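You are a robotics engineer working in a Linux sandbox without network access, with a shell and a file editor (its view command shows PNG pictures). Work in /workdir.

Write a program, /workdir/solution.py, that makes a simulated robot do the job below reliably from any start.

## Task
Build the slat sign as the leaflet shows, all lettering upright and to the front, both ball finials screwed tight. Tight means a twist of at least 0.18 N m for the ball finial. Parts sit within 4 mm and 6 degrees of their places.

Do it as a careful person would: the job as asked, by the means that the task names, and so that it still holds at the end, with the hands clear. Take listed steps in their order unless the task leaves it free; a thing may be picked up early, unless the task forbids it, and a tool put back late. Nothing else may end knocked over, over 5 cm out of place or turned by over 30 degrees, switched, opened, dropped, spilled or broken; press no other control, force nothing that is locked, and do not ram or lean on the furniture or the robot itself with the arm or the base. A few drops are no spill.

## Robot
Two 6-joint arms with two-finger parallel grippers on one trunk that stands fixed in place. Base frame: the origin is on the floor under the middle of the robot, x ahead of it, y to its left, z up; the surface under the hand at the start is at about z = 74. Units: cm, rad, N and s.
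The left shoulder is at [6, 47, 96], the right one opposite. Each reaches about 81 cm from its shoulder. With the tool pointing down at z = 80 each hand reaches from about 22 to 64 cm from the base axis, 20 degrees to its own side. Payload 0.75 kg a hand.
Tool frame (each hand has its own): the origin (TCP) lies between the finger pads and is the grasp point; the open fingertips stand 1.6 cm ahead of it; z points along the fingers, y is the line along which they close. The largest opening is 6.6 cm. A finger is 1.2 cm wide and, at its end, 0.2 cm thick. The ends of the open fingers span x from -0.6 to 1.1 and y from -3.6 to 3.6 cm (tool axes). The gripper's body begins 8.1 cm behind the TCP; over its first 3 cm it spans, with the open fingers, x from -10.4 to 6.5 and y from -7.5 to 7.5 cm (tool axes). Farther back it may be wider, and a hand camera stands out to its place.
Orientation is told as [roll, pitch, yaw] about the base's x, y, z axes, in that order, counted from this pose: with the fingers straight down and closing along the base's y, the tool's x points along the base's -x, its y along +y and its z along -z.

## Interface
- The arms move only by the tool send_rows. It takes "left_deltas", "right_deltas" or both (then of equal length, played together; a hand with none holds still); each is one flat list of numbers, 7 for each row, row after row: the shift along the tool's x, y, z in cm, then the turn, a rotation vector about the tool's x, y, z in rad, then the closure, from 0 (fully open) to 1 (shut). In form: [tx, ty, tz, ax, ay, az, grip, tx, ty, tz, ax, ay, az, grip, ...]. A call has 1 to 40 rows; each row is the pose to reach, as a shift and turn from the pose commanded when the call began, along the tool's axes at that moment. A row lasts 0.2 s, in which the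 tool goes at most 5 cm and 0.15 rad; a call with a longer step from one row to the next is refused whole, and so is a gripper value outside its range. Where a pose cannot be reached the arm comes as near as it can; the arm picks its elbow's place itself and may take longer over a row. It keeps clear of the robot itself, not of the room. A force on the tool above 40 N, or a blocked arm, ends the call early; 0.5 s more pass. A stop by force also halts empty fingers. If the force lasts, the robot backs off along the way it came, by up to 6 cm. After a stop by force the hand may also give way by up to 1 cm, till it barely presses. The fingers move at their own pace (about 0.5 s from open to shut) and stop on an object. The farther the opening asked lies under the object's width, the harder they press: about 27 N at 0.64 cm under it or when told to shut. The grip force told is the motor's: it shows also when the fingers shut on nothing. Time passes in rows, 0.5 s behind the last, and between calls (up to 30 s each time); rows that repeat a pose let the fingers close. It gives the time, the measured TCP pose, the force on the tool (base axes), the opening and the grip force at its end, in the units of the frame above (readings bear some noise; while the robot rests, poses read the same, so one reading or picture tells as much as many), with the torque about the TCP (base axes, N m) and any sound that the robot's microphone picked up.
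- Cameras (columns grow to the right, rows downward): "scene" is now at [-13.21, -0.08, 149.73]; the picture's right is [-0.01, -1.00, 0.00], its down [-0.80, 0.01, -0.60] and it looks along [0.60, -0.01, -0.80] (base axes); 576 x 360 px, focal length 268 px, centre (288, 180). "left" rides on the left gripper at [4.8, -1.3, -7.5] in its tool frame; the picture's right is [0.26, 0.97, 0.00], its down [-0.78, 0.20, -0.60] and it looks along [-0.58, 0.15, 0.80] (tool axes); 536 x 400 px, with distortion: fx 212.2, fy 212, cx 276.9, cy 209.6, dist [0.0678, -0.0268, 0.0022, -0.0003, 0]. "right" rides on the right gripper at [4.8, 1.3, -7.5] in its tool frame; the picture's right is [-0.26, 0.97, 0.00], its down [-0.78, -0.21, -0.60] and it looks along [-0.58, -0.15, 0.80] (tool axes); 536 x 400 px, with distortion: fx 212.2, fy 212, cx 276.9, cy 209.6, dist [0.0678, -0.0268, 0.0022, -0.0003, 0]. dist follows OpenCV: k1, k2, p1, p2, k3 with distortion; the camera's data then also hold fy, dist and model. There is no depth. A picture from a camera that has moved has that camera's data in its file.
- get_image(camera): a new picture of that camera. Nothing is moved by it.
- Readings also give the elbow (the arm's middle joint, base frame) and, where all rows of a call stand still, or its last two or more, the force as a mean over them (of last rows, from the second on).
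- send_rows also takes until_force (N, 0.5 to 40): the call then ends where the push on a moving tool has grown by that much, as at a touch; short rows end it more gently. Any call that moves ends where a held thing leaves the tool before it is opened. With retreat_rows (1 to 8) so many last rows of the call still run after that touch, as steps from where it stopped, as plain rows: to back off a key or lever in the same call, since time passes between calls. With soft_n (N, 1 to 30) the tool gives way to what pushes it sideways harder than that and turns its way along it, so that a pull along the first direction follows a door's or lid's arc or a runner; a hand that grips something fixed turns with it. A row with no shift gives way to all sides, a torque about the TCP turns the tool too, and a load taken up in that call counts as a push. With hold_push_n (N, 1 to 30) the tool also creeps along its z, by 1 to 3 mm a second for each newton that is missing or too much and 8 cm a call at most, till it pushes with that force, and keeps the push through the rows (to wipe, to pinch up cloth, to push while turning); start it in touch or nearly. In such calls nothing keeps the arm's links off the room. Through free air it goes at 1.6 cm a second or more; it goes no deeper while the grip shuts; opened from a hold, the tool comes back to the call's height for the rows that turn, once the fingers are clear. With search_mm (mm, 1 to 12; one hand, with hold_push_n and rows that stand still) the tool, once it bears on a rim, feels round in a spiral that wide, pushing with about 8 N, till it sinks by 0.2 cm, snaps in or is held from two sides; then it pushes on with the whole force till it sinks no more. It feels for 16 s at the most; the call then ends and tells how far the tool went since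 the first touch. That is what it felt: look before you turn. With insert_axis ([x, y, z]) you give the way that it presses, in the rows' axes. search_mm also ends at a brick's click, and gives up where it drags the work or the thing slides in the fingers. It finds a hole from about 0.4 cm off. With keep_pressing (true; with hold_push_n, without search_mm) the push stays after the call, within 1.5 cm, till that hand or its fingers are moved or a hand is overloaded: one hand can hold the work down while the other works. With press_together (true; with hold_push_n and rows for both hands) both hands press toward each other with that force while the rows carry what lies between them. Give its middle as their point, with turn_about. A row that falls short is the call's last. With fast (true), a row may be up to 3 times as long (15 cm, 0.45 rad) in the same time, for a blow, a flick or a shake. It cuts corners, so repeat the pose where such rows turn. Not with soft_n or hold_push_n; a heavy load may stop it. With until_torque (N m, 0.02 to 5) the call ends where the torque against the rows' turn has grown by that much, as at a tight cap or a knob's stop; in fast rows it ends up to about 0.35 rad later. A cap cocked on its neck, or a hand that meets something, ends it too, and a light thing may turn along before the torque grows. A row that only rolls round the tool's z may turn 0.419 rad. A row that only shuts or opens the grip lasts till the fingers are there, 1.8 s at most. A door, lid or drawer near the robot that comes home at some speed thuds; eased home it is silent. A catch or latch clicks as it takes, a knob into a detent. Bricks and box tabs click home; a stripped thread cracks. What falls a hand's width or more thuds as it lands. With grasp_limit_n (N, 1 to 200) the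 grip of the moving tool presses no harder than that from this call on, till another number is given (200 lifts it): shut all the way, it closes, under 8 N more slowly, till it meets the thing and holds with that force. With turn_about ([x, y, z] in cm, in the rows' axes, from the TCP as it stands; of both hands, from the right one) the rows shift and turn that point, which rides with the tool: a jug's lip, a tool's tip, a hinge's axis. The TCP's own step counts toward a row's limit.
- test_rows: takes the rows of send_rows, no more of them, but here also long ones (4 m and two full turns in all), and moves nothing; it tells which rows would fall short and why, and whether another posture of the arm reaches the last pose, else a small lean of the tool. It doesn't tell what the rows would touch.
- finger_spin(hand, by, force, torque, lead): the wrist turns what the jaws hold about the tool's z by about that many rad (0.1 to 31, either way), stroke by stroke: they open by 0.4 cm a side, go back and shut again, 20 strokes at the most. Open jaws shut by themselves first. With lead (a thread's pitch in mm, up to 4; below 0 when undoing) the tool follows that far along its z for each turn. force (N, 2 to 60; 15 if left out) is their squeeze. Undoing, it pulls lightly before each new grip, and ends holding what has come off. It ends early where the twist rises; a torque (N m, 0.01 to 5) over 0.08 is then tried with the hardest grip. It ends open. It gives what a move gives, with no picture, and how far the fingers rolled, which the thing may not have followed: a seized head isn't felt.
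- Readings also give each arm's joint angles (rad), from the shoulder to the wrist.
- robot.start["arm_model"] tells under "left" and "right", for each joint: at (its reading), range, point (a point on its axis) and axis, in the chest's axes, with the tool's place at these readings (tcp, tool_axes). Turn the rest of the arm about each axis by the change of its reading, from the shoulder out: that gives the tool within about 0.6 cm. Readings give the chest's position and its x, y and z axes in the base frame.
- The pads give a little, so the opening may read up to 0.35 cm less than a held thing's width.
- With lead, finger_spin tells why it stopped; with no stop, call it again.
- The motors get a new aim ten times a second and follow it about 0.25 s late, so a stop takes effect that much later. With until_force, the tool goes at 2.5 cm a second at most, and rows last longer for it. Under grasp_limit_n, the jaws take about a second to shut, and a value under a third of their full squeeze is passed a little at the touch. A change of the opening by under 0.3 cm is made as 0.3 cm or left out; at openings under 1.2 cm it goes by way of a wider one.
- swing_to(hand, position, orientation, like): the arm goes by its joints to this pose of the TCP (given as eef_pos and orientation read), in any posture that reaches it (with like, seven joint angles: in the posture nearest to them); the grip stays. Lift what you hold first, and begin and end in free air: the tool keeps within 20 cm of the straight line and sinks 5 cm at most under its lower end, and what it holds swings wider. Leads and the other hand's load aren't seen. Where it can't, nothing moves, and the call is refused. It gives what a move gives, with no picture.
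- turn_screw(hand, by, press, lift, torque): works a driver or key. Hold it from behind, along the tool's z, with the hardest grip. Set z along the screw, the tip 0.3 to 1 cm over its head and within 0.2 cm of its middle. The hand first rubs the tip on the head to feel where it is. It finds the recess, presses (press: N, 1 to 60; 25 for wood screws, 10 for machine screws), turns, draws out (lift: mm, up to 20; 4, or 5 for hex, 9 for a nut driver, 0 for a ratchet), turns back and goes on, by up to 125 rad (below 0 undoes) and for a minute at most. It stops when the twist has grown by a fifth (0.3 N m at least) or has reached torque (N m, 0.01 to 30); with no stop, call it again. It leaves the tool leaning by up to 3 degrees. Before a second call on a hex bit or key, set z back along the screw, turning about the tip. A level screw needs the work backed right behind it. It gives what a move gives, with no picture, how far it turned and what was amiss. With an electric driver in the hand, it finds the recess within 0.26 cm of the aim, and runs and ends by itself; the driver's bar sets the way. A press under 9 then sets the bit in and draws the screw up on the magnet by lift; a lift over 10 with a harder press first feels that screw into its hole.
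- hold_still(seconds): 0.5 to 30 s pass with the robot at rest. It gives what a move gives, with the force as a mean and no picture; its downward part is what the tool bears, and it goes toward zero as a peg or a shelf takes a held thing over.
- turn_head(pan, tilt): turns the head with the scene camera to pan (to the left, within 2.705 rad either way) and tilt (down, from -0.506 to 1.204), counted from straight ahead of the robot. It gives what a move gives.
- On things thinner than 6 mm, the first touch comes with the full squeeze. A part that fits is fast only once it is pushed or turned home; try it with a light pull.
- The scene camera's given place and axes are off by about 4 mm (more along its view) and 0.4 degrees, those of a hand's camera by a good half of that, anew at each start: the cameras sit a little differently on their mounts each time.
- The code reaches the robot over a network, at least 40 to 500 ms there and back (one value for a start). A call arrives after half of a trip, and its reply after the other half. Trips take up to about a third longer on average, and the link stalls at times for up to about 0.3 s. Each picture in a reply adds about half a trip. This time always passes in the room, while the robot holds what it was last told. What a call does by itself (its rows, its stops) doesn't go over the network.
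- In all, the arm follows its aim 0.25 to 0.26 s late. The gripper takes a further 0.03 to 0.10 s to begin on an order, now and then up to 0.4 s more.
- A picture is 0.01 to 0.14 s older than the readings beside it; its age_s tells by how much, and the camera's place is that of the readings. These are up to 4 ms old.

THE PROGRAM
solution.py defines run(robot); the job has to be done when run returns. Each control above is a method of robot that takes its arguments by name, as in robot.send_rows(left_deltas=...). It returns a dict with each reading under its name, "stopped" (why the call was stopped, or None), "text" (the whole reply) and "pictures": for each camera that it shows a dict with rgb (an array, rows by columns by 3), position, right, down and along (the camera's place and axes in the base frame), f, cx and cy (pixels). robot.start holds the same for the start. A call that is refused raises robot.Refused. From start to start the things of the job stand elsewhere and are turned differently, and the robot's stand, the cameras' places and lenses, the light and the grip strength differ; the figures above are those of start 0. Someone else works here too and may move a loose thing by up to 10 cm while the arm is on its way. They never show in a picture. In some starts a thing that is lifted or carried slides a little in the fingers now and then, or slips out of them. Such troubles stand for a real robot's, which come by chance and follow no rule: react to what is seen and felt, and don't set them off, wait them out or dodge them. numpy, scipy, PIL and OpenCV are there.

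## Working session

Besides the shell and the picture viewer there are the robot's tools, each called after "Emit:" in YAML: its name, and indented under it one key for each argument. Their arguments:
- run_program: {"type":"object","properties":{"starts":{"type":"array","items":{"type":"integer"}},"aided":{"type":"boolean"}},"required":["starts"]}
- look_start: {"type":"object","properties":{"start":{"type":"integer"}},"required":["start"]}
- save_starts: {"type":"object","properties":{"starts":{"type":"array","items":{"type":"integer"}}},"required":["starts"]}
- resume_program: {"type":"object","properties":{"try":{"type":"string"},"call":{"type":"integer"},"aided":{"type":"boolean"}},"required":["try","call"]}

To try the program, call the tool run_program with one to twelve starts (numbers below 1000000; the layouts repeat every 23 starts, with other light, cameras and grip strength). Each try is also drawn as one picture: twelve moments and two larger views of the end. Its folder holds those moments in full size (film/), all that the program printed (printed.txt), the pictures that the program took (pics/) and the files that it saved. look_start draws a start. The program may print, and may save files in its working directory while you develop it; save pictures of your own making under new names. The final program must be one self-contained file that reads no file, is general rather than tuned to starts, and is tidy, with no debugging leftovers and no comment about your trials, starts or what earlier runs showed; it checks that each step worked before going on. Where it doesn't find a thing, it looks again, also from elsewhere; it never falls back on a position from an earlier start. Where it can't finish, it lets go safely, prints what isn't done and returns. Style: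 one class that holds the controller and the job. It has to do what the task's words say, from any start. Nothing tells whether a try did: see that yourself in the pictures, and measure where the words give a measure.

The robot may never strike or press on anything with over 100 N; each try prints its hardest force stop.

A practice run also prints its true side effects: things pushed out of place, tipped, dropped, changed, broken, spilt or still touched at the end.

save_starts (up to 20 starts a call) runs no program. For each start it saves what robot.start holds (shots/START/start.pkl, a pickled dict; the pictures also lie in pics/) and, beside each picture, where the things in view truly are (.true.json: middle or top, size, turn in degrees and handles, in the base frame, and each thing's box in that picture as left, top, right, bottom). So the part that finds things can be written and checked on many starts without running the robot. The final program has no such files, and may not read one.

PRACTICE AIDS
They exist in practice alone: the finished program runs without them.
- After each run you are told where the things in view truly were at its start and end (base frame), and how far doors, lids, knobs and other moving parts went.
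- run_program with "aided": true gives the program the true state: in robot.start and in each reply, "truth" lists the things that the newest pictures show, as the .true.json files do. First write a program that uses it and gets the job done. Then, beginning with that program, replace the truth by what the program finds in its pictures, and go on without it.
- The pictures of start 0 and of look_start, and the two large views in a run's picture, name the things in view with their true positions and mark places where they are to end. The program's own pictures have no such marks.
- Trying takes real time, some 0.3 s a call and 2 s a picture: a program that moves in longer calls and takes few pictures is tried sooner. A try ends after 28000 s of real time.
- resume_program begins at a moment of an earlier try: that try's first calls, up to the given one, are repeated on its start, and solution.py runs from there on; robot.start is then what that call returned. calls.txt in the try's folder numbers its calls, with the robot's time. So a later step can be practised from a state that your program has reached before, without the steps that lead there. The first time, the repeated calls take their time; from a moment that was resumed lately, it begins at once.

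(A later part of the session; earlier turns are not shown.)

```bash
cd /workdir && cat src/70_job.py
```

```text
    # ---------------------------------------------------------------------- fitting the parts

    def doubt_after_look(self, arm, part, joint):
        """The variance that an arm's picture would leave in how a part lies to its supports."""
        nodes = [part, *joint.supports]
        motions = np.array([self.motion(node) for node in nodes]) - self.motion(arm.camera)
        misses = np.concatenate([
            np.c_[np.eye(3), np.cross(place, np.eye(3))] * [[1], [1], [0.5]]
            @ (motions[0] - motions[1 + np.argmin([gaps(place, [node]) for node in nodes[1:]])])
            for place in apply(part.world, joint.points)])
        marks, rows = marks_of(arm.view, nodes, self.blockers()), np.zeros((0, len(self.cov)))
        if len(marks.owner):
            rows = np.einsum("nk,nka,nam->nm", marks.normals * np.sqrt(marks.trust)[:, None],
                             trace(arm.view, marks)[1], motions[marks.owner], optimize=True)
        across = misses @ self.cov @ rows.T
        return np.trace(misses @ self.cov @ misses.T - across @ np.linalg.solve(
            np.eye(len(rows)) + rows @ self.cov @ rows.T, across.T))

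    def vantages(self, arm, part, joint):
        """Postures for an arm, sorted by how well they show a part, also once it has entered."""
        holder, stops, goal = arm.other, [arm.other.q], part.world
        if holder.held:
            goal = shift(z=joint.path[-1][2]) @ self.entry(joint)
            stops.append(self.posture(holder, goal @ inv(part.world) @ holder.hand.world))
        places = apply((part.world + goal) / 2, joint.points)
        aim, heading, lean, spin, distance = grid(
            np.arange(len(places) + 1), np.arange(0, 360, 20) * DEG, np.arange(40, 90, 15) * DEG,
            np.arange(4) * np.pi / 2, [14, 18, 23])
        targets = np.r_[places, [places.mean(0)]][aim]
        eyes = pose(targets) @ leaning(heading, lean, spin) @ shift(z=-distance)
        postures = self.posture(arm, eyes @ turn(Y, 12 * DEG) @ pose(-arm.lens[:3, 3]))
        costs = (0.1 * distance + 0.5 * np.abs(postures[:, [3, 5]]).sum(1)
                 + 3 * self.random.random(len(aim))
                 + np.maximum(10 - gaps(eyes[:, :3, 3], [part, *joint.supports]), 0))
        options = list(self.choose(arm, postures[:, None], costs, need=1.2, enough=2, count=30))
        postures = postures[options]
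        q, cov, doubts = arm.q, self.cov.copy(), np.zeros(len(postures))
        for node in (arm.hand, holder.hand):
            self.loosen(node, WOBBLE)
        for holder.q, (k, arm.q) in itertools.product(stops, enumerate(postures)):
            self.refresh()
            crowded = self.clearance(arm, arm.q)[0] < 0.5
            doubts[k] += self.doubt_after_look(arm, part, joint) + crowded
        arm.q, holder.q, self.cov = q, stops[0], cov
        self.refresh()
        if options: print('vantage', np.sqrt(np.sort(doubts)[[0, len(doubts) // 2]] / len(places) / len(stops)) * 10, [round(v[options[np.argmin(doubts)]]) for v in (aim, heading / DEG, lean / DEG, spin / DEG, distance)]) #D
        return postures[np.argsort(doubts)]

    def misses(self, part, joint, frame):
        """How far the points of a part that count lie from their places at a frame, in its axes."""
        return apply(inv(frame) @ part.world, joint.points) - joint.points

    def watch(self, arm, part, joint):
        """Looks at a part and its supports; tells whether they show as expected."""
        for post in self.posts:
            if among(post, joint.supports):
                self.loosen(post, [0, 0, 0, 0.002, 0.002, 0])
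        seen = self.look(arm, [part, *joint.supports])
        print('#', self.robot.n(), 'seen', len(seen), self.misses(part, joint, joint.seat() @ joint.way).round(2).tolist(), doubt(self, part, joint.supports[0])[:3] * 10, self.shares) #D
        return among(part, seen) and len(seen) > 1

    def rounds(self, arm, part, joint):
        """Takes an arm to a few of the best vantages in turn."""
        best = self.vantages(arm, part, joint)[:12]
        return itertools.islice((q for q in best if self.travel(arm, q)), 4)

    def entry(self, joint, tilted=False):
        """The pose at which a part begins to go in; a strip goes in tilted, with one end first."""
        entry = pose(joint.dither) @ joint.seat() @ shift(z=joint.depth) @ joint.way
        return entry @ joint.flip @ joint.tilt @ joint.flip if tilted else entry

    def lies_well(self, arm):
        """Tells whether a held part has not turned much between the pads."""
        return self.has_hold(arm) and abs(twist(arm.grasp.rest)[4]) < 0.4

    def seats_of(self, joint, spare=2.0):
        """The poses in which a part may be let go, their costs, and the way down to each."""
        drops = joint.ways[:, 2, 3]
        return joint.seat() @ joint.ways, 3 * drops, joint.depth + joint.over + spare - drops

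    def choose_way(self, arm, joint):
        """Settles which way round a held part goes in, and from how high it is let go."""
        seats = self.lies_well(arm) and self.seats_in_reach(arm, *self.seats_of(joint, 1.2))
        if not seats:
            self.empty_hands()
        require(seats, "a part lay askew in the hand")
        way = joint.ways[seats[0]]
        joint.way, joint.drop = pose(axes=way[:3, :3]), way[2, 3]

    def carry(self, arm, part, joint):
        """Carries a part to over its entry, with a look at how it lies in the hand."""
        self.park(arm.other)
        self.choose_way(arm, joint)
        joint.flip = flips = turn(Z, [0, np.pi])
        tools = self.entry(joint, True) @ inv(part.world) @ arm.hand.world
        best = self.posture(arm, shift(z=joint.over) @ tools)[:, 2].argmax()
        joint.flip = flips[best]
        goals = self.posture(arm, shift(z=joint.over + np.array([3.5, 2.2, 1.2])) @ tools[best])
        require(any(self.travel(arm, goal) for goal in goals),
                f"there is no way to place the {part.name}")
        self.loosen(arm.grasp, SLIP)
        self.unsettle(self.foot, 0.5 * NUDGE)
        self.watch(arm, part, joint)

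    def line_up(self, arm, part, joint):
        """Brings a part over its entry while the other hand watches; returns its miss, if seen."""
        def over():
            return shift(z=joint.over) @ self.entry(joint, True)

        if not any(self.watch(arm.other, part, joint) for _ in self.rounds(arm.other, part, joint)):
            return None
        for _ in range(4):
            require(self.lies_well(arm), f"the {part.name} turned in the hand")
            self.settle(arm, part, over(), joint.points, 0.7 * joint.play, 0.015)
            self.watch(arm, part, joint)
            if not self.watch(arm.other, part, joint):
                return None
            miss = length(self.misses(part, joint, over())[:, :2]).max()
            if miss < joint.play:
                break
        return miss

    def thread(self, arm, part, joint):
        """Moves a part along the path into its place; returns how much too high it stays.

        The path sways to spread the posts, and the more so if they lean toward each other.
        """
        tops = [apply(post.world, POST_HEIGHT * Z) for post in self.posts]
        narrow = np.clip(POST_X - length(tops[1] - tops[0]) / 2, 0, 0.3)
        start = apply(self.entry(joint, True), joint.points).mean(0)
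        axes = (self.entry(joint) @ joint.flip)[:3, :3]
        for point in joint.path:
            goal = start + axes @ (point + narrow * (point[0] > 0) * X)
            for _ in range(1 if point is joint.path[-1] else 3):
                middle = apply(part.world, joint.points).mean(0)
                short = self.slide(arm, goal - middle, middle, 0.25, free=False)
                print('   path', short, self.reply[arm.name + '_ft_force']) #D
                if length(short * (1, 1, 0.4)) < 0.14:
                    break
        return -short[2]

    def has_caught(self, arm, finial):
        """Tries a finial with a short pull. If the rail comes along, it is pushed back."""
        self.slide(arm, 0.6 * Z, free=False)
        view, cov = self.picture(arm.other), self.cov.copy()
        self.loosen(self.rail, [0, 0, 0.3, 0, 0.03, 0])
        fit, self.cov = self.best_fit(view, [self.rail]), cov
        end = apply(inv(self.rail.world), finial.world[:3, 3]) * X
        print('pull', fit and (fit.shares, apply(untwist(fit.errors[self.rail.slot]), end)), self.reply[arm.name + '_ft_force']) #D
        if not fit or apply(untwist(fit.errors[self.rail.slot]), end)[2] < 0.22:
            return False
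        self.slide(arm, -0.7 * Z, free=False)
        return True

    def enter(self, arm, part, joint):
        """Starts a part into its place. Tight fits are first seen from two sides.

        After two misses, the aim wanders round the place in a spiral.
        """
        self.grip(arm.other, OPEN)
        unseen, part.home = 0, (joint.parent, inv(joint.parent.world) @ joint.seat() @ joint.way)
        for attempt in range(12):
            spread = np.clip(0.05 * (joint.tries - 1), 0, 0.15)
            joint.dither = spread * rot(2.4 * joint.tries * Z)[0]
            miss = self.line_up(arm, part, joint)
            unseen = unseen + 1 if miss is None else 0
            require(unseen < 2, f"the {part.name} and its place do not show")
            if unseen or miss > 3 * joint.play or (attempt == 0 and joint.play < 0.07):
                continue
            short = self.thread(arm, part, joint)
            self.loosen(arm.grasp, SLIP)
            seen = self.watch(arm.other, part, joint)
            misses = self.misses(part, joint, self.entry(joint))
            print('in', attempt, -misses[:, 2]) #D
            if (seen and short < 0.6 and -misses[:, 2].max() > min(0.4, 0.7 * joint.depth)
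                    and length(misses[:, :2]).max() < 0.6):
                return
            if among(part, self.finials) and self.has_caught(arm, part):
                return
            joint.tries += 1
            depth = max(-self.misses(part, joint, self.entry(joint))[:, 2].min(), 0)
            self.slide(arm, (depth + joint.over + 0.3 - 0.3 * joint.path[-1][2]) * Z, free=False)
        raise RuntimeError(f"the {part.name} does not go in")

    def seat(self, arm, part, joint):
        """Lowers a part that has entered, pushes it home or lets it slide there, and checks it."""
        goal = joint.seat() @ joint.way @ shift(z=joint.drop)
        if joint.over > STUD:
            self.park(arm.other)
            self.steer(arm, shift(z=0.4) @ goal @ inv(part.world) @ arm.hand.world)
            require(not self.reply["stopped"], f"the {part.name} met something on its way")
        middle = apply(part.world, joint.points).mean(0)
        self.slide(arm, (apply(goal, joint.points).mean(0) - middle) * Z, middle, 0.3, free=False)
        print('down', self.reply[arm.name + '_ft_force'], self.misses(part, joint, goal).round(2).tolist()) #D
        if joint.push:
            self.press(arm, -joint.push * Z, middle)
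            print('push', self.reply[arm.name + '_ft_force'], self.misses(part, joint, goal).round(2).tolist()) #D
            self.press(arm, -2 * Z, middle)
        self.loosen(arm.grasp, SLIP)
        self.watch(arm, part, joint)
        print('home', self.misses(part, joint, goal).round(2).tolist()) #D
        require(self.misses(part, joint, goal)[:, 2].max() < min(0.65 * joint.depth, 2.5),
                f"the {part.name} stuck on its way")
        rest = inv(joint.parent.world) @ joint.seat() @ joint.way
        self.put(part, rest, joint.sigma, joint.parent)
        self.let_go(arm)
        require(any(self.shows(self.picture(arm), part) for _ in self.rounds(arm, part, joint)),
                f"the {part.name} is not in its place")
        print('after', twist(inv(joint.seat() @ joint.way) @ part.world) * np.repeat([1, 1 / DEG], 3)) #D

    def restage(self, part, joint):
        """Moves a part, if possible to a place from which a hand can take it to its joint."""
        self.part, seat = part, None
        seats, costs = self.berths(part, self.arms, part.stances[:3])
        for count in range(400, 4000, 150):
            few = self.random.permutation(np.argsort(costs)[:count])[:80]
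            plan = self.plan([part], seats[few], costs[few], 3)
            if plan:
                part.world = seat = plan[3]
                onward = self.plan([part], *self.seats_of(joint))
                self.refresh()
                if onward:
                    break
        require(seat is not None, f"no hand can take the {part.name}")
        self.move(part, seat[None], np.zeros(1))

    def mount(self, parts, joint):
        """Sets one of these parts in its place and returns it; goes on where a mishap left off."""
        for part in parts:
            if part.parent is joint.parent:
                return part
        if len(self.free_arms()) == 2:
            plan = self.plan(parts, *self.seats_of(joint))
            if not plan:
                self.restage(parts[0], joint)
                plan = self.plan(parts, *self.seats_of(joint))
            require(plan, f"no hand can take the {parts[0].name} to its place")
            self.take(*plan[:3])
        arm, = (arm for arm in self.arms if arm.held)
        self.carry(arm, self.part, joint)
        self.enter(arm, self.part, joint)
        self.seat(arm, self.part, joint)
        return self.part

    def steady(self, arm, post):
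        """Grips a post of the sign from outside."""
        holds, = post.holds
        best = self.choose(arm, self.posture(arm, post.world @ holds.held), holds.cost,
                           width=holds.opening[0])
        require(best, "no hand can hold the sign")
        hold = some(holds, *best)
        self.grip(arm, hold.opening)
        require(self.hover(arm, post.world @ hold.held[2], 5) and self.look(arm, [post, self.foot]),
                "there is no way to hold the sign")
        self.close_on(arm, post, hold)

    def regrip(self, arm, finial, bear):
        """Rolls the open fingers back, and shuts them round the axis of a finial on its stud.

        Till the thread has surely caught, the hand is to bear down on it lightly.
        """
        def miss():
            return apply(finial.world, BALL) - arm.hand.world[:3, 3]

        self.grip(arm, 5.2)
        if length(miss()[:2]) > 0.6 and miss()[2] > -2:
            self.slide(arm, 3 * Z)
        self.roll(arm, arm.side * arm.q[5] - STROKE / 2)
        self.loosen(self.foot, [0.05, 0.05, 0, 0, 0, 0.004])
        self.loosen(finial.parent, [0, 0, 0, 0.003, 0.003, 0])
        self.loosen(finial, [0.02, 0.02, 0.1, 0.003, 0.003, 0])
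        if not among(finial, self.look(arm, [finial, finial.parent, self.rail])):
            return False
        for _ in range(4):
            if length(miss() * (1, 1, 0.5)) > 0.12:
                self.slide(arm, miss())
        self.grip(arm, 0)
        if bear:
            self.send(arm, shift(z=[-0.4]) @ arm.aim)
        print('#', self.robot.n(), 'regrip', miss(), arm.width, finial.rest[2, 3] - POST_HEIGHT - RAIL_HEIGHT, self.shares) #D
        return arm.width > 2.2

    def stroke(self, arm, idle):
        """Rolls the wrist on till its range ends, the twist is ample or the grip slips.

        It returns the greatest twist over the idle torques, read while the finial ran freely.
        """
        twists, peak, left = [0.0], 0.0, STROKE
        while left > 0.2 and peak < AMPLE_TWIST:
            step = 0.3 if twists[-1] < 0.06 else 0.07
            if step > 0.1:
                start = arm.hand.world[:3, 3]
            done = self.roll(arm, step)
            torque = -arm.hand.world[:3, 2] @ self.reply[arm.name + "_torque"]
            if step > 0.1:
                idle.append(torque)
            twists.append(torque - min(np.median(idle), MOST_IDLE))
            peak = max(peak, np.mean(twists[-2:]))
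            left = min(left - step, 1.5 if peak > 0.15 else STROKE)
            if not done or twists[-1] < peak - 0.12 or length(arm.hand.world[:3, 3] - start) > 0.25:
                break
        print('   stroke', peak, np.median(idle), arm.q[5], np.array(twists[1:]) if peak > 0.07 else '', arm.hand.world[:3, 3] - start) #D
        return peak

    def screw(self, finial):
        """Turns a finial tight stroke by stroke, while the other hand holds the sign."""
        far, = (post for post in self.posts if post is not finial.parent)
        arm = self.nearest(self.arms, finial.world[:3, 3])
        self.park(arm.other)
        goal = self.posture(arm, finial.world @ pose(BALL + 4 * Z, DOWN))
        require(self.travel(arm, np.r_[goal[:5], arm.side * STROKE / 2]),
                "no hand reaches the finial from above")
        self.steady(arm.other, far)
        idle, peaks, failures = [], [0.0], 0
        while (len(peaks) < 18 and failures < 4 and max(peaks) < AMPLE_TWIST
               and (np.array(peaks) > 0.15).sum() < 4):
            if self.regrip(arm, finial, len(peaks) < 3):
                peaks.append(self.stroke(arm, idle))
            else:
                failures += 1
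        self.grip(arm, 5.2)
        self.slide(arm, 4 * Z, pace=1)
        self.let_go(arm.other)
        require(max(peaks) > TIGHT + 0.01, "a finial is not tight")

    def gate(self):
        """The frame midway between the tops of the two posts."""
        left, right = sorted((apply(post.world, POST_HEIGHT * Z) for post in self.posts),
                             key=lambda point: point @ self.foot.world[:3, 0])
        return upright(*(left + right) / 2, np.arctan2(*(right - left)[1::-1]))

    def steps(self):
        """The leaflet's steps, each as the parts that will do and the joint for one of them."""
        def joint(parent, seat, depth, points, play, sigma, **extra):
            return SimpleNamespace(**{
                "parent": parent, "seat": seat, "depth": depth, "points": np.array(points, float),
                "play": play, "sigma": sigma, "supports": [parent], "ways": np.eye(4)[None],
                "over": 0.4, "tilt": np.eye(4), "path": [-Z], "push": 0, "tries": 0,
                "dither": 0 * Z, **extra})

        foot, rail, flips = self.foot, self.rail, turn(Z, [0, np.pi])
        for x, yaw in ((-POST_X, 0), (POST_X, np.pi)):
            yield self.posts, joint(
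                foot, lambda: foot.world @ upright(x, 0, FOOT_HEIGHT, yaw), TENON, [-TENON * Z],
                0.06, [0.03, 0.03, 0.05, 0.01, 0.01, 0.02], push=12)
        depth, drops = POST_HEIGHT, shift(z=np.arange(0.2, 13, 0.7))
        either_way = np.concatenate(drops[:, None] @ flips)
        for slat in self.slats:
            for parts, height, ways in ((self.spacers, SPACER_HEIGHT, either_way),
                                        ([slat], SLAT_HEIGHT, drops)):
                yield parts, joint(
                    foot, lambda: self.gate() @ shift(z=-depth), depth, [-8.4 * X, 8.4 * X], 0.12,
                    [0.1, 0.1, 0.2, 0.015, 0.015, 0.004], supports=self.posts, ways=ways,
                    over=STUD + 0.4, tilt=shift(8.4) @ turn(Y, 4 * DEG) @ shift(-8.4),
                    path=[(0, 0, 0.6), (-0.3, 0, -0.4), (0.28, 0, -0.7), (0.25, 0, -2.1)])
                depth -= height
        yield [rail], joint(
            foot, self.gate, STUD, [-POST_X * X, POST_X * X], 0.08,
            [0.1, 0.1, 0.1, 0.01, 0.005, 0.008], supports=self.posts, ways=flips, push=8)
        for post, finial in zip(sorted(self.posts, key=lambda p: -p.world[1, 3]), self.finials):
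            yield [finial], joint(
                post, lambda: post.world @ shift(z=POST_HEIGHT + STUD - 0.3), 0.3, [0 * Z], 0.06,
                [0.05, 0.05, 0.2, 0.01, 0.01, 0], supports=[post, rail], over=0.3, path=[-0.55 * Z],
                ways=turn(Z, np.arange(8) * np.pi / 4))
        for star, x in zip(self.stars, (-STAR_PITCH, 0, STAR_PITCH)):
            yield [star], joint(
                rail, lambda: self.front(rail) @ shift(x, 0, RAIL_HEIGHT), 1.1, [-1.1 * Z], 0.05,
                [0.03, 0.03, 0.1, 0.02, 0.02, 0.04], over=0.25, path=[-0.85 * Z], push=10)

    def front(self, part):
        """The frame of a part that is the same both ways round, turned to face as the foot does."""
        return part.world @ turn(Z, np.pi * (part.world[:3, 0] @ self.foot.world[:3, 0] < 0))

    def build(self, parts, joint):
        """Does one step of the leaflet."""
        if not self.built and not self.children(self.foot):
            self.haul_foot()
            save(self, 'haul'); print('foot', xyt(self.foot.world)) #D
        part = self.mount([part for part in parts if not among(part, self.built)], joint)
        if among(part, self.finials):
            save(self, f'on{len(self.built)}') #D
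            self.screw(part)
        self.built.append(part)
        save(self, f'{len(self.built)}') #D

    def draw_back(self):
        for arm in self.free_arms():
            if arm.hold:
                self.let_go(arm)
        for arm in self.arms:
            if arm.held:
                self.draw_out(arm)
        for arm in self.arms + self.arms[:1]:
            if self.park(arm):
                self.anchor(arm, arm.aim)

    def recover(self):
        """Draws the hands back after a mishap, and makes sure of the foot and the part in work."""
        self.draw_back()
        for part in self.built:
            self.loosen(part, [0.05, 0.05, 0, 0.008, 0.008, 0])
        if self.part is not self.foot and not any(arm.held for arm in self.arms):
            self.seek(self.part)
        if not self.built or any(arm.held for arm in self.arms):
            self.seek(self.foot)

    def persist(self, step, *arguments):
        """Runs a step, and after a mishap runs it again, a few times."""
        for attempt in range(6):
            self.stops = 0
            try:
                if attempt:
                    self.recover()
                return step(*arguments)
            except (RuntimeError, self.robot.Refused) as error:
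                trouble = str(error)
                print('#', self.robot.n(), 'TROUBLE', trouble); save(self, f'trouble{self.robot.n()}') #D
        raise RuntimeError(trouble)

    def assemble(self):
        done = len(self.built) #D
        for parts, joint in self.steps():
            if (done := done - 1) >= 0: continue #D
            self.persist(self.build, parts, joint)

    def work(self):
        try:
            self.survey()
            save(self, 'survey') #D
            self.clear_way()
            save(self, 'clear') #D
            self.assemble()
            print("The sign is built.")
        except Exception as error:
            print(traceback.format_exc()) #D
            save(self, 'fail') #D
            left = [part.name for part in self.parts[1:] if not among(part, self.built)]
            print(f"The sign is not finished: {error}. Still to be done: {', '.join(left)}.")
        for step in (self.draw_back, self.empty_hands, self.draw_back):
            try:
                step()
            except Exception as error:
                print(f"On leaving the work: {error}.")


def run(robot):
    SignBuilder(robot).work()
```

```bash
cd /workdir && cat src/45_look.py src/55_find.py
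```

```text
    # -------------------------------------------------------------------------------- looking

    def read(self, reply):
        """Takes over the readings of a reply."""
        self.reply = reply
        for arm in self.arms:
            axes = Rotation.from_euler("xyz", reply[arm.name + "_orientation"]).as_matrix() @ DOWN
            tool = pose(reply[arm.name + "_eef_pos"], axes)
            if arm.lens is None:
                picture = reply["pictures"][arm.name]
                arm.lens = arm.mount.rest = inv(tool) @ camera_pose(picture)
                arm.view, arm.shoulder = view_of(picture, arm.camera), arm.base.rest
            arm.width = reply[arm.name + "_grip_width"]
            arm.fingers[0].rest, arm.fingers[1].rest = shift(y=np.array([0.5, -0.5]) * arm.width)
            before, arm.q = arm.q, joints_for(arm.side, inv(arm.shoulder) @ tool)
            keep = np.exp(-length(arm.q - before) / 0.7)
            arm.hand.rest = untwist(keep * twist(arm.hand.rest))
            self.loosen(arm.hand, WOBBLE * np.sqrt(1 - keep ** 2), keep)
        self.refresh()

    def picture(self, arm=None):
        """A new view from a hand's camera, or else from the head's, once the arms are at rest."""
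        name = arm.name if arm else "scene"
        self.read(self.robot.hold_still(seconds=0.5))
        picture = self.robot.get_image(camera=name)["pictures"][name]
        if arm:
            self.put(arm.camera, np.eye(4), [0.01] * 3 + [0.0006] * 3, arm.mount)
        else:
            self.head.rest = camera_pose(picture)
        self.refresh()
        return view_of(picture, arm.camera if arm else self.scene)

    def blockers(self, *but):
        return self.things(but=[self.table, self.surroundings, *but])

    def tint(self, view):
        """Gives a view its colours, taken against the bare table's as its camera has seen it."""
        if view.tints is None:
            points = np.stack(grid(np.arange(20, 70, 1.5), np.arange(-50, 34, 1.5), TABLE), 1)
            pixels, shown = project(view, points)
            shown[shown] = ~hidden(view.camera.world[:3, 3], points[shown], self.obstacles()
                                   + self.left.body + self.right.body)
            view.camera.table.append(sample(view.image, pixels)[shown])
            logs = np.log((view.image + 8) / (np.median(np.concatenate(view.camera.table), 0) + 8))
            view.tints = np.float32(logs @ [[1 / 3, 1, 0], [1 / 3, -1, -1], [1 / 3, 0, 1]])

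    def tints_at(self, view, frame, points):
        """The tints at those of these points of a frame that show; None if few do."""
        self.tint(view)
        points = apply(frame.world, points)
        pixels, shown = project(view, points)
        shown &= ~hidden(view.camera.world[:3, 3], points, self.blockers(frame))
        return sample(view.tints, pixels[shown]) if shown.sum() >= max(2, len(points) / 4) else None

    def motions(self, view, nodes):
        """The errors that bear on a view of these nodes, and how each node moves with them."""
        motions = np.array([self.motion(node) for node in nodes]) - self.motion(view.camera)
        used = np.flatnonzero((np.abs(motions).max((0, 1)) > 1e-9) & (self.cov.diagonal() > 0))
        return used, motions[:, :, used]

    def guesses(self, view, nodes):
        """A few sets of errors that lay the nodes' edges near those in the picture."""
        marks = marks_of(view, nodes, self.blockers())
        if marks.weights.sum() < 3:
            return []
        used, motions = self.motions(view, nodes)
        pixels, rows = trace(view, marks)
        pick = np.searchsorted(np.cumsum(marks.weights), np.linspace(0.002, 0.998, 300)
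                               * marks.weights.sum())
        variances, axes = np.linalg.eigh(self.cov[np.ix_(used, used)])
        scales = np.sqrt(variances.clip(1e-14))
        moves = rows[pick] @ motions[marks.owner[pick]] @ (axes * scales)
        ways = np.linalg.eigh(np.tensordot(moves, moves, ((0, 1), (0, 1))))[1][:, :-7:-1]
        mixes = best_mixes(view, pixels[pick], marks.normals[pick], moves @ ways)
        return [self.cov[:, used] @ (axes / scales) @ ways @ mix for mix in mixes]

    def fit(self, view, nodes, errors, radii=(4, 3, 2.5, 2, 1.5)):
        """Refines errors till the nodes' edges lie on the picture's. Nothing is taken over yet."""
        self.refresh(errors)
        marks = marks_of(view, nodes, self.blockers())
        if not len(marks.owner):
            return None
        shown = marks.totals
        used, motions = self.motions(view, nodes)
        cov, motions = self.cov[np.ix_(used, used)], motions[marks.owner]
        for radius in radii:
            pixels, rows = trace(view, marks)
            rows = np.einsum("nk,nka,nam->nm", marks.normals, rows, motions, optimize=True)
            miss, strength = edges_near(view, pixels, marks, radius)
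            goal = miss + rows @ errors[used]
            for _ in range(4):
                trust = marks.trust * strength / (1 + (miss / (0.45 * radius)) ** 2) ** 2
                gain = rows.T @ (rows * trust[:, None])
                pull = np.linalg.solve(np.eye(len(used)) + gain @ cov, rows.T @ (goal * trust))
                miss = goal - rows @ (cov @ pull)
            errors = self.cov[:, used] @ pull
            self.refresh(errors)
        agreed = np.bincount(marks.owner, marks.weights * strength * np.exp(-(miss / 0.9) ** 2),
                             len(nodes))
        surprise = pull @ cov @ pull
        return SimpleNamespace(errors=errors, used=used, gain=gain, pull=pull, surprise=surprise,
                               shown=shown, shares=agreed / (shown + 2),
                               merit=(agreed.sum() - 0.15 * surprise) / (shown.sum() + 5))

    def best_fit(self, view, nodes):
        fits = [self.fit(view, nodes, errors) for errors in self.guesses(view, nodes)]
        self.refresh()
        return max(filter(None, fits), key=lambda fit: fit.merit, default=None)

    def in_hand(self, part):
        """Tells whether a held part, where it is taken to be, lies between the pads."""
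        return gaps(apply(part.parent.parent.world, np.outer([0, 0.5, 1], TIP)), [part]).min() < 0.3

    def suspect(self, view, nodes, fit, frames, part=None):
        """Tries whether these (frame, sigma) are far off, and loosens them if that fits better.

        A part in a hand is sought by itself, and if it fits poorly, also turned between the pads.
        """
        cov, self.cov = self.cov, np.zeros_like(self.cov)
        for frame, sigma in frames:
            self.loosen(frame, sigma)
        extra, starts, fits = self.cov, [0 * fit.errors], [fit]
        if part:
            pivots = [0, -0.25, 0.25, -0.5, 0.5] if fit.shares[index(part, nodes)] < 0.55 else [0]
            starts = fit.errors + np.outer(pivots, np.eye(len(cov))[part.parent.slot[4]])
        for start in starts:
            self.refresh(start)
            self.cov = extra if part else cov + extra
            guesses = self.guesses(view, [part] if part else nodes)
            self.cov = cov + extra
            for errors in guesses:
                other = self.fit(view, nodes, start + errors)
                if other and (not part or self.in_hand(part)):
                    fits.append(other)
        bold, self.cov = max(fits, key=lambda fit: fit.merit), cov
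        clearly = np.maximum(fit.shares + np.maximum(4 / (fit.shown + 2), 0.07), 0.55)
        if bold.merit > fit.merit + 0.01 and (bold.shares > clearly).any():
            print('   suspect', [f.name for f, _ in frames], fit.shown.astype(int), fit.shares, bold.shares, [(bold.errors - fit.errors)[f.slot] for f, _ in frames]) #D
            self.cov[bold.used, bold.used] += (1.5 * extra.diagonal()[bold.used] * bold.pull) ** 2
            fit = self.fit(view, nodes, bold.errors, (2, 1.5)) or fit
        self.refresh()
        return fit

    def wary_fit(self, view, nodes):
        """The best fit, also if a part slid in a hand, a thing was nudged or an arm strayed."""
        fit = self.best_fit(view, nodes)
        for arm in self.arms:
            if fit and among(arm.held, nodes) and fit.shares[index(arm.held, nodes)] < 0.85:
                fit = self.suspect(view, nodes, fit, [(arm.grasp, SLIDE + arm.hold.roll)], arm.held)
        if fit and (fit.shares[fit.shown > 20] < 0.75).any():
            roots = [node for node in self.parts + self.racks if node.parent is None
                     and any(among(node, lineage(other)) for other in nodes)]
            fit = self.suspect(view, nodes, fit, [(arm.hand, 3 * WOBBLE) for arm in self.arms]
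                               + [(root, NUDGE) for root in roots])
        return fit

    def observe(self, view, nodes, search=True, least=0.42):
        """Corrects all frames by what a view shows of these nodes; returns those it confirms."""
        nodes = [node for node in nodes if among(node, self.things())]
        if not nodes:
            return []
        fit = self.wary_fit(view, nodes) if search else self.fit(view, nodes, 0 * self.cov[0])
        self.shares = fit and (round(float(fit.surprise)), fit.shares, fit.shown.astype(int)) #D
        if fit and fit.surprise < 60:
            nodes = [n for n, shown, share in zip(nodes, fit.shown, fit.shares)
                     if shown > 3.5 and share > least]
            fit = nodes and self.fit(view, nodes, fit.errors, (2, 1.5))
            if fit:
                across = self.cov[:, fit.used]
                self.cov = self.cov - across @ np.linalg.solve(
                    np.eye(len(fit.used)) + fit.gain @ across[fit.used], fit.gain @ across.T)
                self.cov = (self.cov + self.cov.T) / 2
                self.refresh(fit.errors, commit=True)
                return nodes
        self.refresh()
        return []

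    def attitudes(self, thing, fallen):
        """Yields the stances in which a thing is sought, each with a range of yaws."""
        for stance in thing.stances if fallen else thing.stances[:1]:
            if among(thing, self.finials) and abs(stance[2, 2]) > 0.99:
                yield stance, np.zeros(1)
            elif among(thing, self.racks) and thing.known:
                sectors = np.arange(-52.5, 53, 3).reshape(-1, 4) * DEG + yaw_of(thing.world)
                yield from ((stance, yaws) for yaws in sectors)
            elif stance[2, 2] > 0.99 or among(thing, self.slats):
                yield stance, np.arange(-90, 90, 3) * DEG + yaw_of(thing.world)
            else:
                yield from ((stance, yaws) for yaws in np.arange(0, 360, 3).reshape(6, -1) * DEG)

    def is_remote(self, place):
        """Tells whether no hand could take a part at this place."""
        span = length((self.nearest(self.arms, place).base.world[:3, 3] - place)[:2])
        return span > REACH or gaps(place, [self.leaflet]) < 3

    def candidates(self, view, thing, reach, fallen):
        """Yields (match, pose, whether it lies on something) where a thing's colours show."""
        self.tint(view)
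        members = [thing] + self.children(thing)
        middle = apply(thing.world, thing.shape.middle)[:2]
        area = (middle, (reach, reach)) if reach else ((52, -6), (32, 42))
        others, blockers = self.obstacles(self.surroundings, *members), self.blockers(*members)
        twins = [other for other in others if other.name == thing.name]
        for stance, yaws in self.attitudes(thing, fallen):
            probes = [(apply(inv(thing.world) @ member.world, point).round(2),
                       (colour,) if colour else member.colour, weight)
                      for member in members for point, colour, weight
                      in probes_of(member, stance if member is thing else np.eye(4))]
            kept = 0
            for match, x, y, yaw in likely_places(view, probes, *area, yaws, blockers):
                place = upright(x, y, TABLE, yaw) @ stance
                points, radii = apply(place, thing.shape.balls[:, :3]), thing.shape.balls[:, 3]
                raised = (gaps(points, others) < radii / 2).any()
                taken = (gaps(points, twins) < 1).mean() > 0.7 if fallen else raised
                foreign = not reach and gaps(place[:3, 3], [self.surroundings]) < 0
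                amiss = taken or foreign or (thing.holds and self.is_remote(place[:3, 3]))
                if match > (0.35 if fallen else 0.2) and kept < 3 and not amiss:
                    kept += 1
                    yield match, shift(z=0.7 * raised) @ place, raised

    def find(self, view, thing, reach=None, fallen=False):
        """Searches a view for a thing on the table: all over, or this far round its last place."""
        outlined = [member for member in [thing] + self.children(thing) if len(member.shape.edges)]
        before, cov, options = vars(thing).copy(), self.cov, []
        for match, place, raised in list(self.candidates(view, thing, reach, fallen)):
            self.cov = np.zeros_like(cov)
            self.lay(thing, place, 0.9, raised)
            fit = self.best_fit(view, outlined)
            if fit and fit.shown.sum() > 8:
                self.refresh(fit.errors)
                options.append((match + fit.merit - 0.1 * raised, thing.world, raised))
                if fallen: print('   option', match, fit.merit, raised, twist(thing.world)) #D
        self.cov = cov.copy()
        if options:
            _, place, raised = max(options, key=lambda option: option[0])
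            self.lay(thing, place, 4, raised)
            if self.observe(view, outlined, search=False):
                return True
        vars(thing).update(before)
        self.cov = cov
        self.refresh()
        return False

    def lay(self, thing, place, sigma, raised=False):
        """Takes a thing to rest near this place: on the table, or on whatever lies there."""
        if not raised:
            stance = thing.stances[(thing.stances[:, 2, :3] @ place[2, :3]).argmax()]
            floor = place @ inv(stance)
            place = upright(*floor[:2, 3], TABLE, yaw_of(floor)) @ stance
        self.put(thing, place, [0, 0, 0, 0.001, 0.0005, 0])
        spin = 0 if among(thing, self.finials) and place[2, 2] > 0.99 else sigma / 12
        self.unsettle(thing, [sigma, sigma, 0.01 + 0.6 * raised, 0.1 * raised, 0.1 * raised, spin])
        thing.known = True
        self.refresh()

    def read_label(self, view):
        """Turns the foot's frame so that the label is at its front, if a long side shows well."""
        foot = self.foot
        sight = unit(apply(inv(foot.world), view.camera.world[:3, 3]) - 1.8 * Z)
        middle, ends = (
            self.tints_at(view, foot, np.stack(grid(xs, 4.3 * np.sign(sight[1]), [1.4, 2.2]), 1))
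            for xs in (np.linspace(-6, 6, 13), [-10, -9, 9, 10]))
        if not self.label_seen and abs(sight[1]) > 0.3 and middle is not None and ends is not None:
            brighter = np.median(middle[:, 0]) - np.median(ends[:, 0])
            self.label_seen = not 0.15 < brighter < 0.35
            if self.label_seen and (brighter > 0.25) == (sight[1] > 0):
                self.hang(foot, None, foot.world @ turn(Z, np.pi))

    def name_colours(self, view, parts, colours):
        """Tells coloured parts apart, and lists them in the order of these colours."""
        points = [point for point, _, weight in parts[0].probes if weight > 0]
        tints = [self.tints_at(view, part, points) for part in parts]
        if any(tint is None for tint in tints):
            return False
        matches = np.array([[likeness(tint, colour).mean() for tint in tints]
                            for colour in colours])
        rows, order = linear_sum_assignment(matches, maximize=True)
        if np.sort(matches[rows, order])[1] < 0.4:
            return False
        parts[:] = [parts[i] for i in order]
        for part, colour in zip(parts, colours):
            part.colour, part.name = (colour,), f"{colour} {part.name}"
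        return True

    def look(self, arm, nodes):
        """Takes a picture with a hand's camera; returns those of these nodes that it confirms."""
        return self.observe(self.picture(arm), nodes)


    # ------------------------------------------------------------------------- finding things

    def free_arms(self):
        return [arm for arm in self.arms if not arm.held]

    def nearest(self, arms, place):
        return min(arms, key=lambda arm: length(arm.base.world[:3, 3] - place))

    def lookouts(self, stray):
        """Yields views of the whole work: the head's, then a few from each free hand."""
        yield self.picture()
        for arm in self.free_arms():
            strays = stray * self.random.uniform(-1, 1, (len(LOOKOUTS), 5)) * (4, 6, 1, 20, 5)
            for x, y, z, heading, lean in LOOKOUTS + strays:
                tool = shift(x, y * arm.side, z) @ leaning(heading * arm.side * DEG, lean * DEG)
                if self.travel(arm, self.posture(arm, tool)):
                    yield self.picture(arm)
            self.park(arm)

    def survey(self):
        """Finds the kit from the head, then learns each arm's errors from what its camera sees."""
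        for arm in self.arms:
            self.observe(arm.view, arm.fingers)
        for arm in self.arms:
            self.anchor(arm, inv(arm.shoulder) @ pose((24, 52 * arm.side, 107), DOWN))
        self.read(self.robot.turn_head(pan=0, tilt=0.85))
        things = [self.spacer_rack, self.slat_rack, self.foot, self.post_rack, self.star_rack,
                  self.leaflet, self.rail, *self.finials]
        for stray in (0, 1, 1.5):
            for view in self.lookouts(stray):
                if view.camera is self.scene or self.observe(view, self.parts):
                    self.take_stock(view, things)
            missing = [thing.name for thing in things if not thing.known]
            missing += [f"colour of each {parts[0].name}" for parts in (self.slats, self.stars)
                        if len(parts[0].colour) > 1]
            if not missing:
                self.surroundings.shape = surroundings_shape(self.slat_rack.world[1, 3] + 11)
                return
        raise RuntimeError(f"the {', the '.join(missing)} could not be found")

    def take_stock(self, view, things):
        """Searches a view for what is missing. From afar, other things can pass for a finial."""
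        for finial in self.finials:
            finial.known = finial.known and self.colour_match(view, finial) > 0.7
        for thing in things:
            if not thing.known:
                self.find(view, thing)
        if self.foot.known:
            self.read_label(view)
        for rack, parts, colours in ((self.slat_rack, self.slats, SLATS),
                                     (self.star_rack, self.stars, STARS)):
            if rack.known and len(parts[0].colour) > 1:
                self.name_colours(view, parts, colours)

    def views_round(self, place, distances=(22, 29)):
        """Yields views of a place from the nearest free hand, twice, and from the head."""
        heading, lean, spin, distance = grid(np.arange(0, 360, 30) * DEG, [0, 0.25, 0.5, 0.75],
                                             np.arange(4) * np.pi / 2, distances)
        eyes = pose(place) @ leaning(heading, lean, spin) @ shift(z=-distance) @ turn(Y, 20 * DEG)
        arm = self.nearest(self.free_arms(), place)
        self.park(arm.other)
        postures = self.posture(arm, eyes @ pose(-arm.lens[:3, 3]))
        for _ in range(2):
            costs = 8 * lean + 0.1 * distance + 5 * self.random.random(len(lean))
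            if any(self.travel(arm, postures[i])
                   for i in self.choose(arm, postures[:, None], costs, 2, 3, count=4)):
                self.grip(arm, OPEN)
                yield self.picture(arm)
        self.park(arm)
        yield self.picture()

    def kin(self, part):
        """The parts that stand on the same thing as this one."""
        return [other for other in self.parts if lineage(other)[-1] is lineage(part)[-1]]

    def colour_match(self, view, part):
        """How much of a part's place has its colour; 1 if there is nothing to go by."""
        points = [point * (1, 0, 1) - 0.25 * Z for point, _, weight in part.probes if weight > 0]
        tints = self.tints_at(view, part, points) if part.colour else None
        if tints is not None and likeness(tints, part.colour[0]).mean() < 0.7: print('   colour', part.name, likeness(tints, part.colour[0]).mean(), np.median(tints, 0)) #D
        return 1 if tints is None else likeness(tints, part.colour[0]).mean()

    def shows(self, view, part, least=0.42):
        """Tells whether a view shows a part in its place, by its edges and its colour."""
        return (among(part, self.observe(view, self.kin(part), least=least))
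                and self.colour_match(view, part) > 0.3)

    def spot(self, part):
        """Looks for a part in its place, and round there; tells whether it was found."""
        place = apply(part.world, part.shape.middle)
        if among(self.foot, lineage(part.parent)):
            if any(self.shows(view, part, 0.5) for view in self.views_round(place)):
                return True
        for view in self.views_round(place):
            in_stock = part.parent and (len(self.kin(part)) > 1 or not part.home)
            if in_stock and not self.observe(view, self.kin(part)):
                self.find(view, lineage(part)[-1], 12)
            if self.shows(view, part, 0.5) or self.find(view, part, 12, part is not self.foot):
                if part.world[2, 2] < 0.95:
                    place = apply(part.world, part.shape.middle)
                    self.find(next(self.views_round(place, (17, 23))), part, 3, True)
                return True
        return False

    def seek(self, part):
        """Makes sure where a part is. If it is not near its last place, it is sought all over."""
        finds = (self.find(view, part, None, part is not self.foot) for view in self.lookouts(1))
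        require(self.spot(part) or any(found and self.spot(part) for found in finds),
                f"the {part.name} is lost")
        print('#', self.robot.n(), 'sought', part.name, twist(part.world), part.parent and part.parent.name) #D
```

```bash
cd /workdir && cat src/25_holds.py; cat tools/multi.py; cat tools/harness.py; cat tmp/full.py; cat tmp/g7.py
```

```text
# ---------------------------------------------------------------------------------------------
# Ways to hold a part, and to haul the foot.

def holds_of(width, opening, lift, xs, zs, sides, leans, tilts=0, pads=TIP, base=np.eye(4),
             lengthwise=False, risk=0, roll=0):
    """Ways to take a part, each as three tool poses in its frame that lead up to the grasp.

    A point between the pads ends at (x, z) over a base, and the hand leans about the line along
    which they close. It comes from above, or lengthwise. It may also be tilted across that line
    for the take; the part then turns with the pads. A round part may roll between them.
    """
    x, z, yaw, lean, tilt = grid(xs, zs, np.arange(sides) * 2 * np.pi / sides,
                                 np.multiply(leans, DEG), np.multiply(tilts, DEG))
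    places, backs = base @ turn(Z, yaw) @ shift(x, 0, z), shift(z=[4.5, 2, 0])
    hands = (leaning(0, lean) @ inv(pose(pads)))[:, None]
    ways = hands @ inv(backs) if lengthwise else backs @ hands
    return SimpleNamespace(
        width=width + 0 * x, opening=opening + 0 * x, lift=lift + 0 * x, yaw=yaw, lean=lean,
        pads=pose(pads + 0 * x[:, None]), roll=np.outer(roll + 0 * x, np.eye(6)[3]),
        held=places[:, None] @ ways, taken=(places @ turn(X, tilt))[:, None] @ ways,
        cost=risk + 0.5 * np.abs(x - np.mean(xs)) + 4 * np.abs(lean) + 30 * np.abs(tilt))


def post_holds():
    """A post is held from beside, by two faces or by two corners."""
    holds = holds_of(2.4, 5.4, 6, 0.7, [6, 8, 10, 12], 8, range(40, 91, 5), lengthwise=True)
    corners = np.abs(np.sin(2 * holds.yaw))
    holds.width *= 1 + 0.41 * corners
    holds.cost += corners * (30 - 19 * holds.lean)
    return holds


def some(holds, which):
    return SimpleNamespace(**{name: values[which] for name, values in vars(holds).items()})


def stances(form, turns):
    """The poses in which a shape, turned in these ways, rests on the middle of a floor."""
    points = apply(turns, form.points)
    low, high = points.min(1), points.max(1)
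    return pose(-(low + high * (1, 1, 0)) * (0.5, 0.5, 1)) @ turns


def hauled(place, hole, step):
    """Where the foot (x, y, yaw) gets to when a hole is drawn by a short step, given as x + iy.

    The far end trails. Pushing it ahead is less sure, which the second result puts a price on.
    """
    along = hole * np.exp(1j * place[..., 2])
    swing = np.angle(POST_X + 11.5 + step / along)
    middle = place[..., 0] + 1j * place[..., 1] + step + POST_X * along * (1 - np.exp(1j * swing))
    return (np.stack([middle.real, middle.imag, place[..., 2] + swing], -1),
            np.minimum((step / along).real, 0) ** 2 / 4)


def unrest(places):
    """What it costs to leave the foot at these places."""
    off = np.concatenate([places[..., :2] - SITE[:2], wrap(places[..., 2:] - SITE[2])], -1)
    return length(off / (1.5, 0.7, 3.5 * DEG)) ** 2


def charted(table, places):
    """Reads a table over the foot's places."""
    cells = (places - CHART_CORNER) / CHART_CELL
    cells[..., 2] %= table.shape[2] - 1
    return map_coordinates(table, np.moveaxis(cells, -1, 0), order=1, cval=500)


"""multi.py  'RUN|TAG|stmts' ... -> builds a solution.py that resumes each of them, told apart by the clock"""
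import sys,pickle,subprocess,glob,os
out='def main(robot):\n    t=robot.start["clock"]; k=min(CASES,key=lambda c:abs(c[0]-t)); print("case",k[1:3],t-k[0])\n    b=load(robot,k[1],k[2]); trace_views(b); exec(k[3],{**globals(),"b":b,"robot":robot}); builtins.print("built",len(b.built))\nCASES=[\n'
for a in sys.argv[1:]:
    run,tag,st=a.split('|',2); n,_=pickle.load(open(f'/workdir/runs/{run}/cp_{tag}.pkl','rb'))
    L=pickle.load(open(f'/workdir/runs/{run}/log.pkl','rb'))
    base=n if False else max(pickle.load(open(f,'rb'))[0] for f in glob.glob(f'/workdir/runs/{run}/cp_*.pkl'))
    last=[l for l in open(f'/workdir/runs/{run}/dbg.txt',errors='ignore') if l.startswith('calls')]
    off=int(last[-1].split()[1])-(len(L)-1)
    t=next(e[2]['clock'] for e in L[:n-off+1][::-1] if isinstance(e[2],dict) and 'clock' in e[2])
    out+=f'  ({t},{run!r},{tag!r},{st!r}),\n'; print(run,'call',n,'clock',t)
open('/workdir/tmp/xr.py','w').write(out+']\n'); subprocess.run(['python','tools/build.py','tmp/xr.py'],cwd='/workdir',stdout=subprocess.DEVNULL)
import pickle, time, traceback, os, glob, resource
np.set_printoptions(precision=2, suppress=True, linewidth=200)
import builtins
def print(*a):
    with open('dbg.txt','a') as f: builtins.print(*[round(float(x),3) if isinstance(x,(float,np.floating)) else x for x in a],file=f)
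class Recorder:
    def __init__(s, robot):
        s.robot=robot; s.start=robot.start; s.Refused=robot.Refused; s.log=[('start',{},robot.start)]; s.truth={}; s.base=0
    def __getattr__(s, name):
        f=getattr(s.robot,name)
        def call(**kw):
            try: r=f(**kw)
            except s.Refused as e:
                s.log.append((name,kw,'REFUSED '+str(e))); print('#',s.n(),name,'REFUSED',e); raise
            c=dict(r)
            if r.get('pictures'): c['pictures']={k:{**p,'rgb':cv2.imencode('.png',np.asarray(p['rgb']))[1]} for k,p in r['pictures'].items()}
            s.log.append((name,kw,c))
            if r.get('truth'): s.truth=r['truth']
            if r.get('stopped'): print('#',s.n(),name,'STOPPED',r['stopped'])
            extra=[l for l in r.get('text','').split('\n') if l and 'allow a turn' not in l and not l.startswith(('clock','left_','right_','chest','head pan','taken','stops so far','stopped in'))]
            if extra: print('#',s.n(),name,' | '.join(extra)[:400])
            return r
        return call
    def n(s): return s.base+len(s.log)-1
def state(b):
    d={k:v for k,v in b.__dict__.items() if k not in('robot','view','reply') and not callable(v)}
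    for a in b.arms: a.view.light=a.view.rgb=a.view.image=a.view.oriented=a.view.tints=None
    return d
def save(b,tag):
    pickle.dump((b.robot.n(),state(b)),open(f'cp_{tag}.pkl','wb')); print('== checkpoint',tag,'call',b.robot.n(),'cpu',round(time.process_time()),'MB',resource.getrusage(0).ru_maxrss//1024)
def load(robot,run,tag):
    n,d=pickle.load(open(f'/workdir/runs/{run}/cp_{tag}.pkl','rb'))
    b=SignBuilder(SimpleNamespace(start=pickle.load(open('/workdir/shots/0/start.pkl','rb'))))
    views=[a.view for a in b.arms]; fresh=b.nodes; b.__dict__.update(d); b.robot=robot; robot.base=n
    for a,v in zip(b.arms,views):
        if a.view is None: a.view=v; v.camera=a.camera
    for old,new in zip(b.nodes,fresh):
        if old.name=="other kits": old.shape=surroundings_shape(b.slat_rack.world[1,3]+11); continue
        old.shape=new.shape; old.probes=new.probes; old.colour=old.colour or new.colour
        for k,v in new.__dict__.items():
            if k in('holds','stances') or not hasattr(old,k): setattr(old,k,v)
    b.racks=[b.post_rack,b.slat_rack,b.spacer_rack,b.star_rack]
    if 'part' not in d: b.part=b.foot
    for a in b.arms: a.hold=getattr(a,'hold',None)
    return b
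def trace_views(b):
    """Saves an overlay of each hand picture after the fit."""
    inner=b.observe
    def observe(view,nodes,search=True,**kw):
        out=inner(view,nodes,search,**kw); s=2
        im=cv2.resize(view.rgb[:,:,::-1].astype(np.uint8),None,fx=s,fy=s,interpolation=cv2.INTER_CUBIC)
        nodes=[n for n in nodes if len(n.shape.edges) and among(n,b.things())]
        m=marks_of(view,nodes,b.blockers()) if nodes else None
        if m is not None and len(m.owner):
            for p,o in zip(trace(view,m)[0],m.owner): cv2.circle(im,tuple((((p+.5)*s-.5)*16).astype(int)),6,(255,255,0) if among(nodes[o],out) else (255,0,255),-1,cv2.LINE_AA,4)
        cv2.imwrite(f'v{b.robot.n():04d}.jpg',im,[cv2.IMWRITE_JPEG_QUALITY,88])
        return out
    b.observe=observe
def run(robot):
    r=robot if getattr(robot,'replay',False) is True else Recorder(robot); t0=time.process_time()
    try: main(r)
    except Exception: print(traceback.format_exc()[-1200:]); builtins.print(traceback.format_exc()[-200:])
    finally:
        print('calls',r.n(),'cpu',round(time.process_time()-t0))
        if r is not robot: pickle.dump(r.log,open('log.pkl','wb'))
def tru(robot,name,k=0):
    t=[t for t in robot.truth if t['name']==name] if robot.truth else []
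    return (t[k]['centre'],t[k].get('yaw')) if len(t)>k else None
def xyt(T): return np.r_[T[:3,3],yaw_of(T)/DEG]
def upto(b,n):
    inner=b.steps
    b.steps=lambda: itertools.islice(inner(),n)
    b.assemble()
def doubt(self, node, seen_from=None):
    rows = np.linalg.solve(screws(node.world), self.motion(node) - self.motion(seen_from))
    return np.sqrt(np.abs(np.diag(rows @ self.cov @ rows.T)))
def main(robot):
    b=SignBuilder(robot); trace_views(b); b.work()
    builtins.print('built',len(b.built))
import sys; sys.path.insert(0,'/workdir/tools')
from lib import *
S=[SimpleNamespace(**d) for f in 'AB' for d in pickle.load(open(f'/workdir/tmp/slides{f}.pkl','rb'))]
def old(s,N=50,tr=False):
    start=s.q; local=apply(inv(s.base@chain(s.side,start+s.off)[6]),s.point)
    count=int(length(s.step)/s.pace)+1; steps=np.outer(np.r_[1:count+1,count]/count,s.step)
    aims=pose(s.aim[:3,3]+steps,s.aim[:3,:3]); lag=sag(s.side,joints_for(s.side,aims))-s.drag[:,0]
    for i in range(N):
        rests=joints_for(s.side,aims)+lag; q=np.clip(start,rests-s.drag[:,1],rests+s.drag[:,1])
        tools=s.base@chain(s.side,q+s.off)[:,6]; e=s.point+steps-apply(tools,[local])[:,0]
        if tr: builtins.print(i,e[-1],(rests[-1]-start)*1e3)
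        aims[:,:3,3]+=0.7*np.clip(e,-.3,.3)
    return e,aims,q
import builtins
if __name__=='__main__':
    R=np.array([(length(old(s)[0][-1]),length(old(s)[0]).max(),length(s.short),length(s.short[:2]),length(s.step)) for s in S])
    for who in sorted({s.who for s in S}):
        m=np.array([s.who==who for s in S]); bad=R[:,0]>0.04
        builtins.print(who,m.sum(),'unconverged',(m&bad).sum(),'any row',(m&(R[:,1]>.04)).sum(),'median short conv',np.median(R[m&~bad,2:4],0),'unconv',np.median(R[m&bad][:,[0,2,3]],0) if (m&bad).any() else '')
    s,=[s for s in S if s.run.endswith('150') and s.k==382]; old(s,30,True)
```

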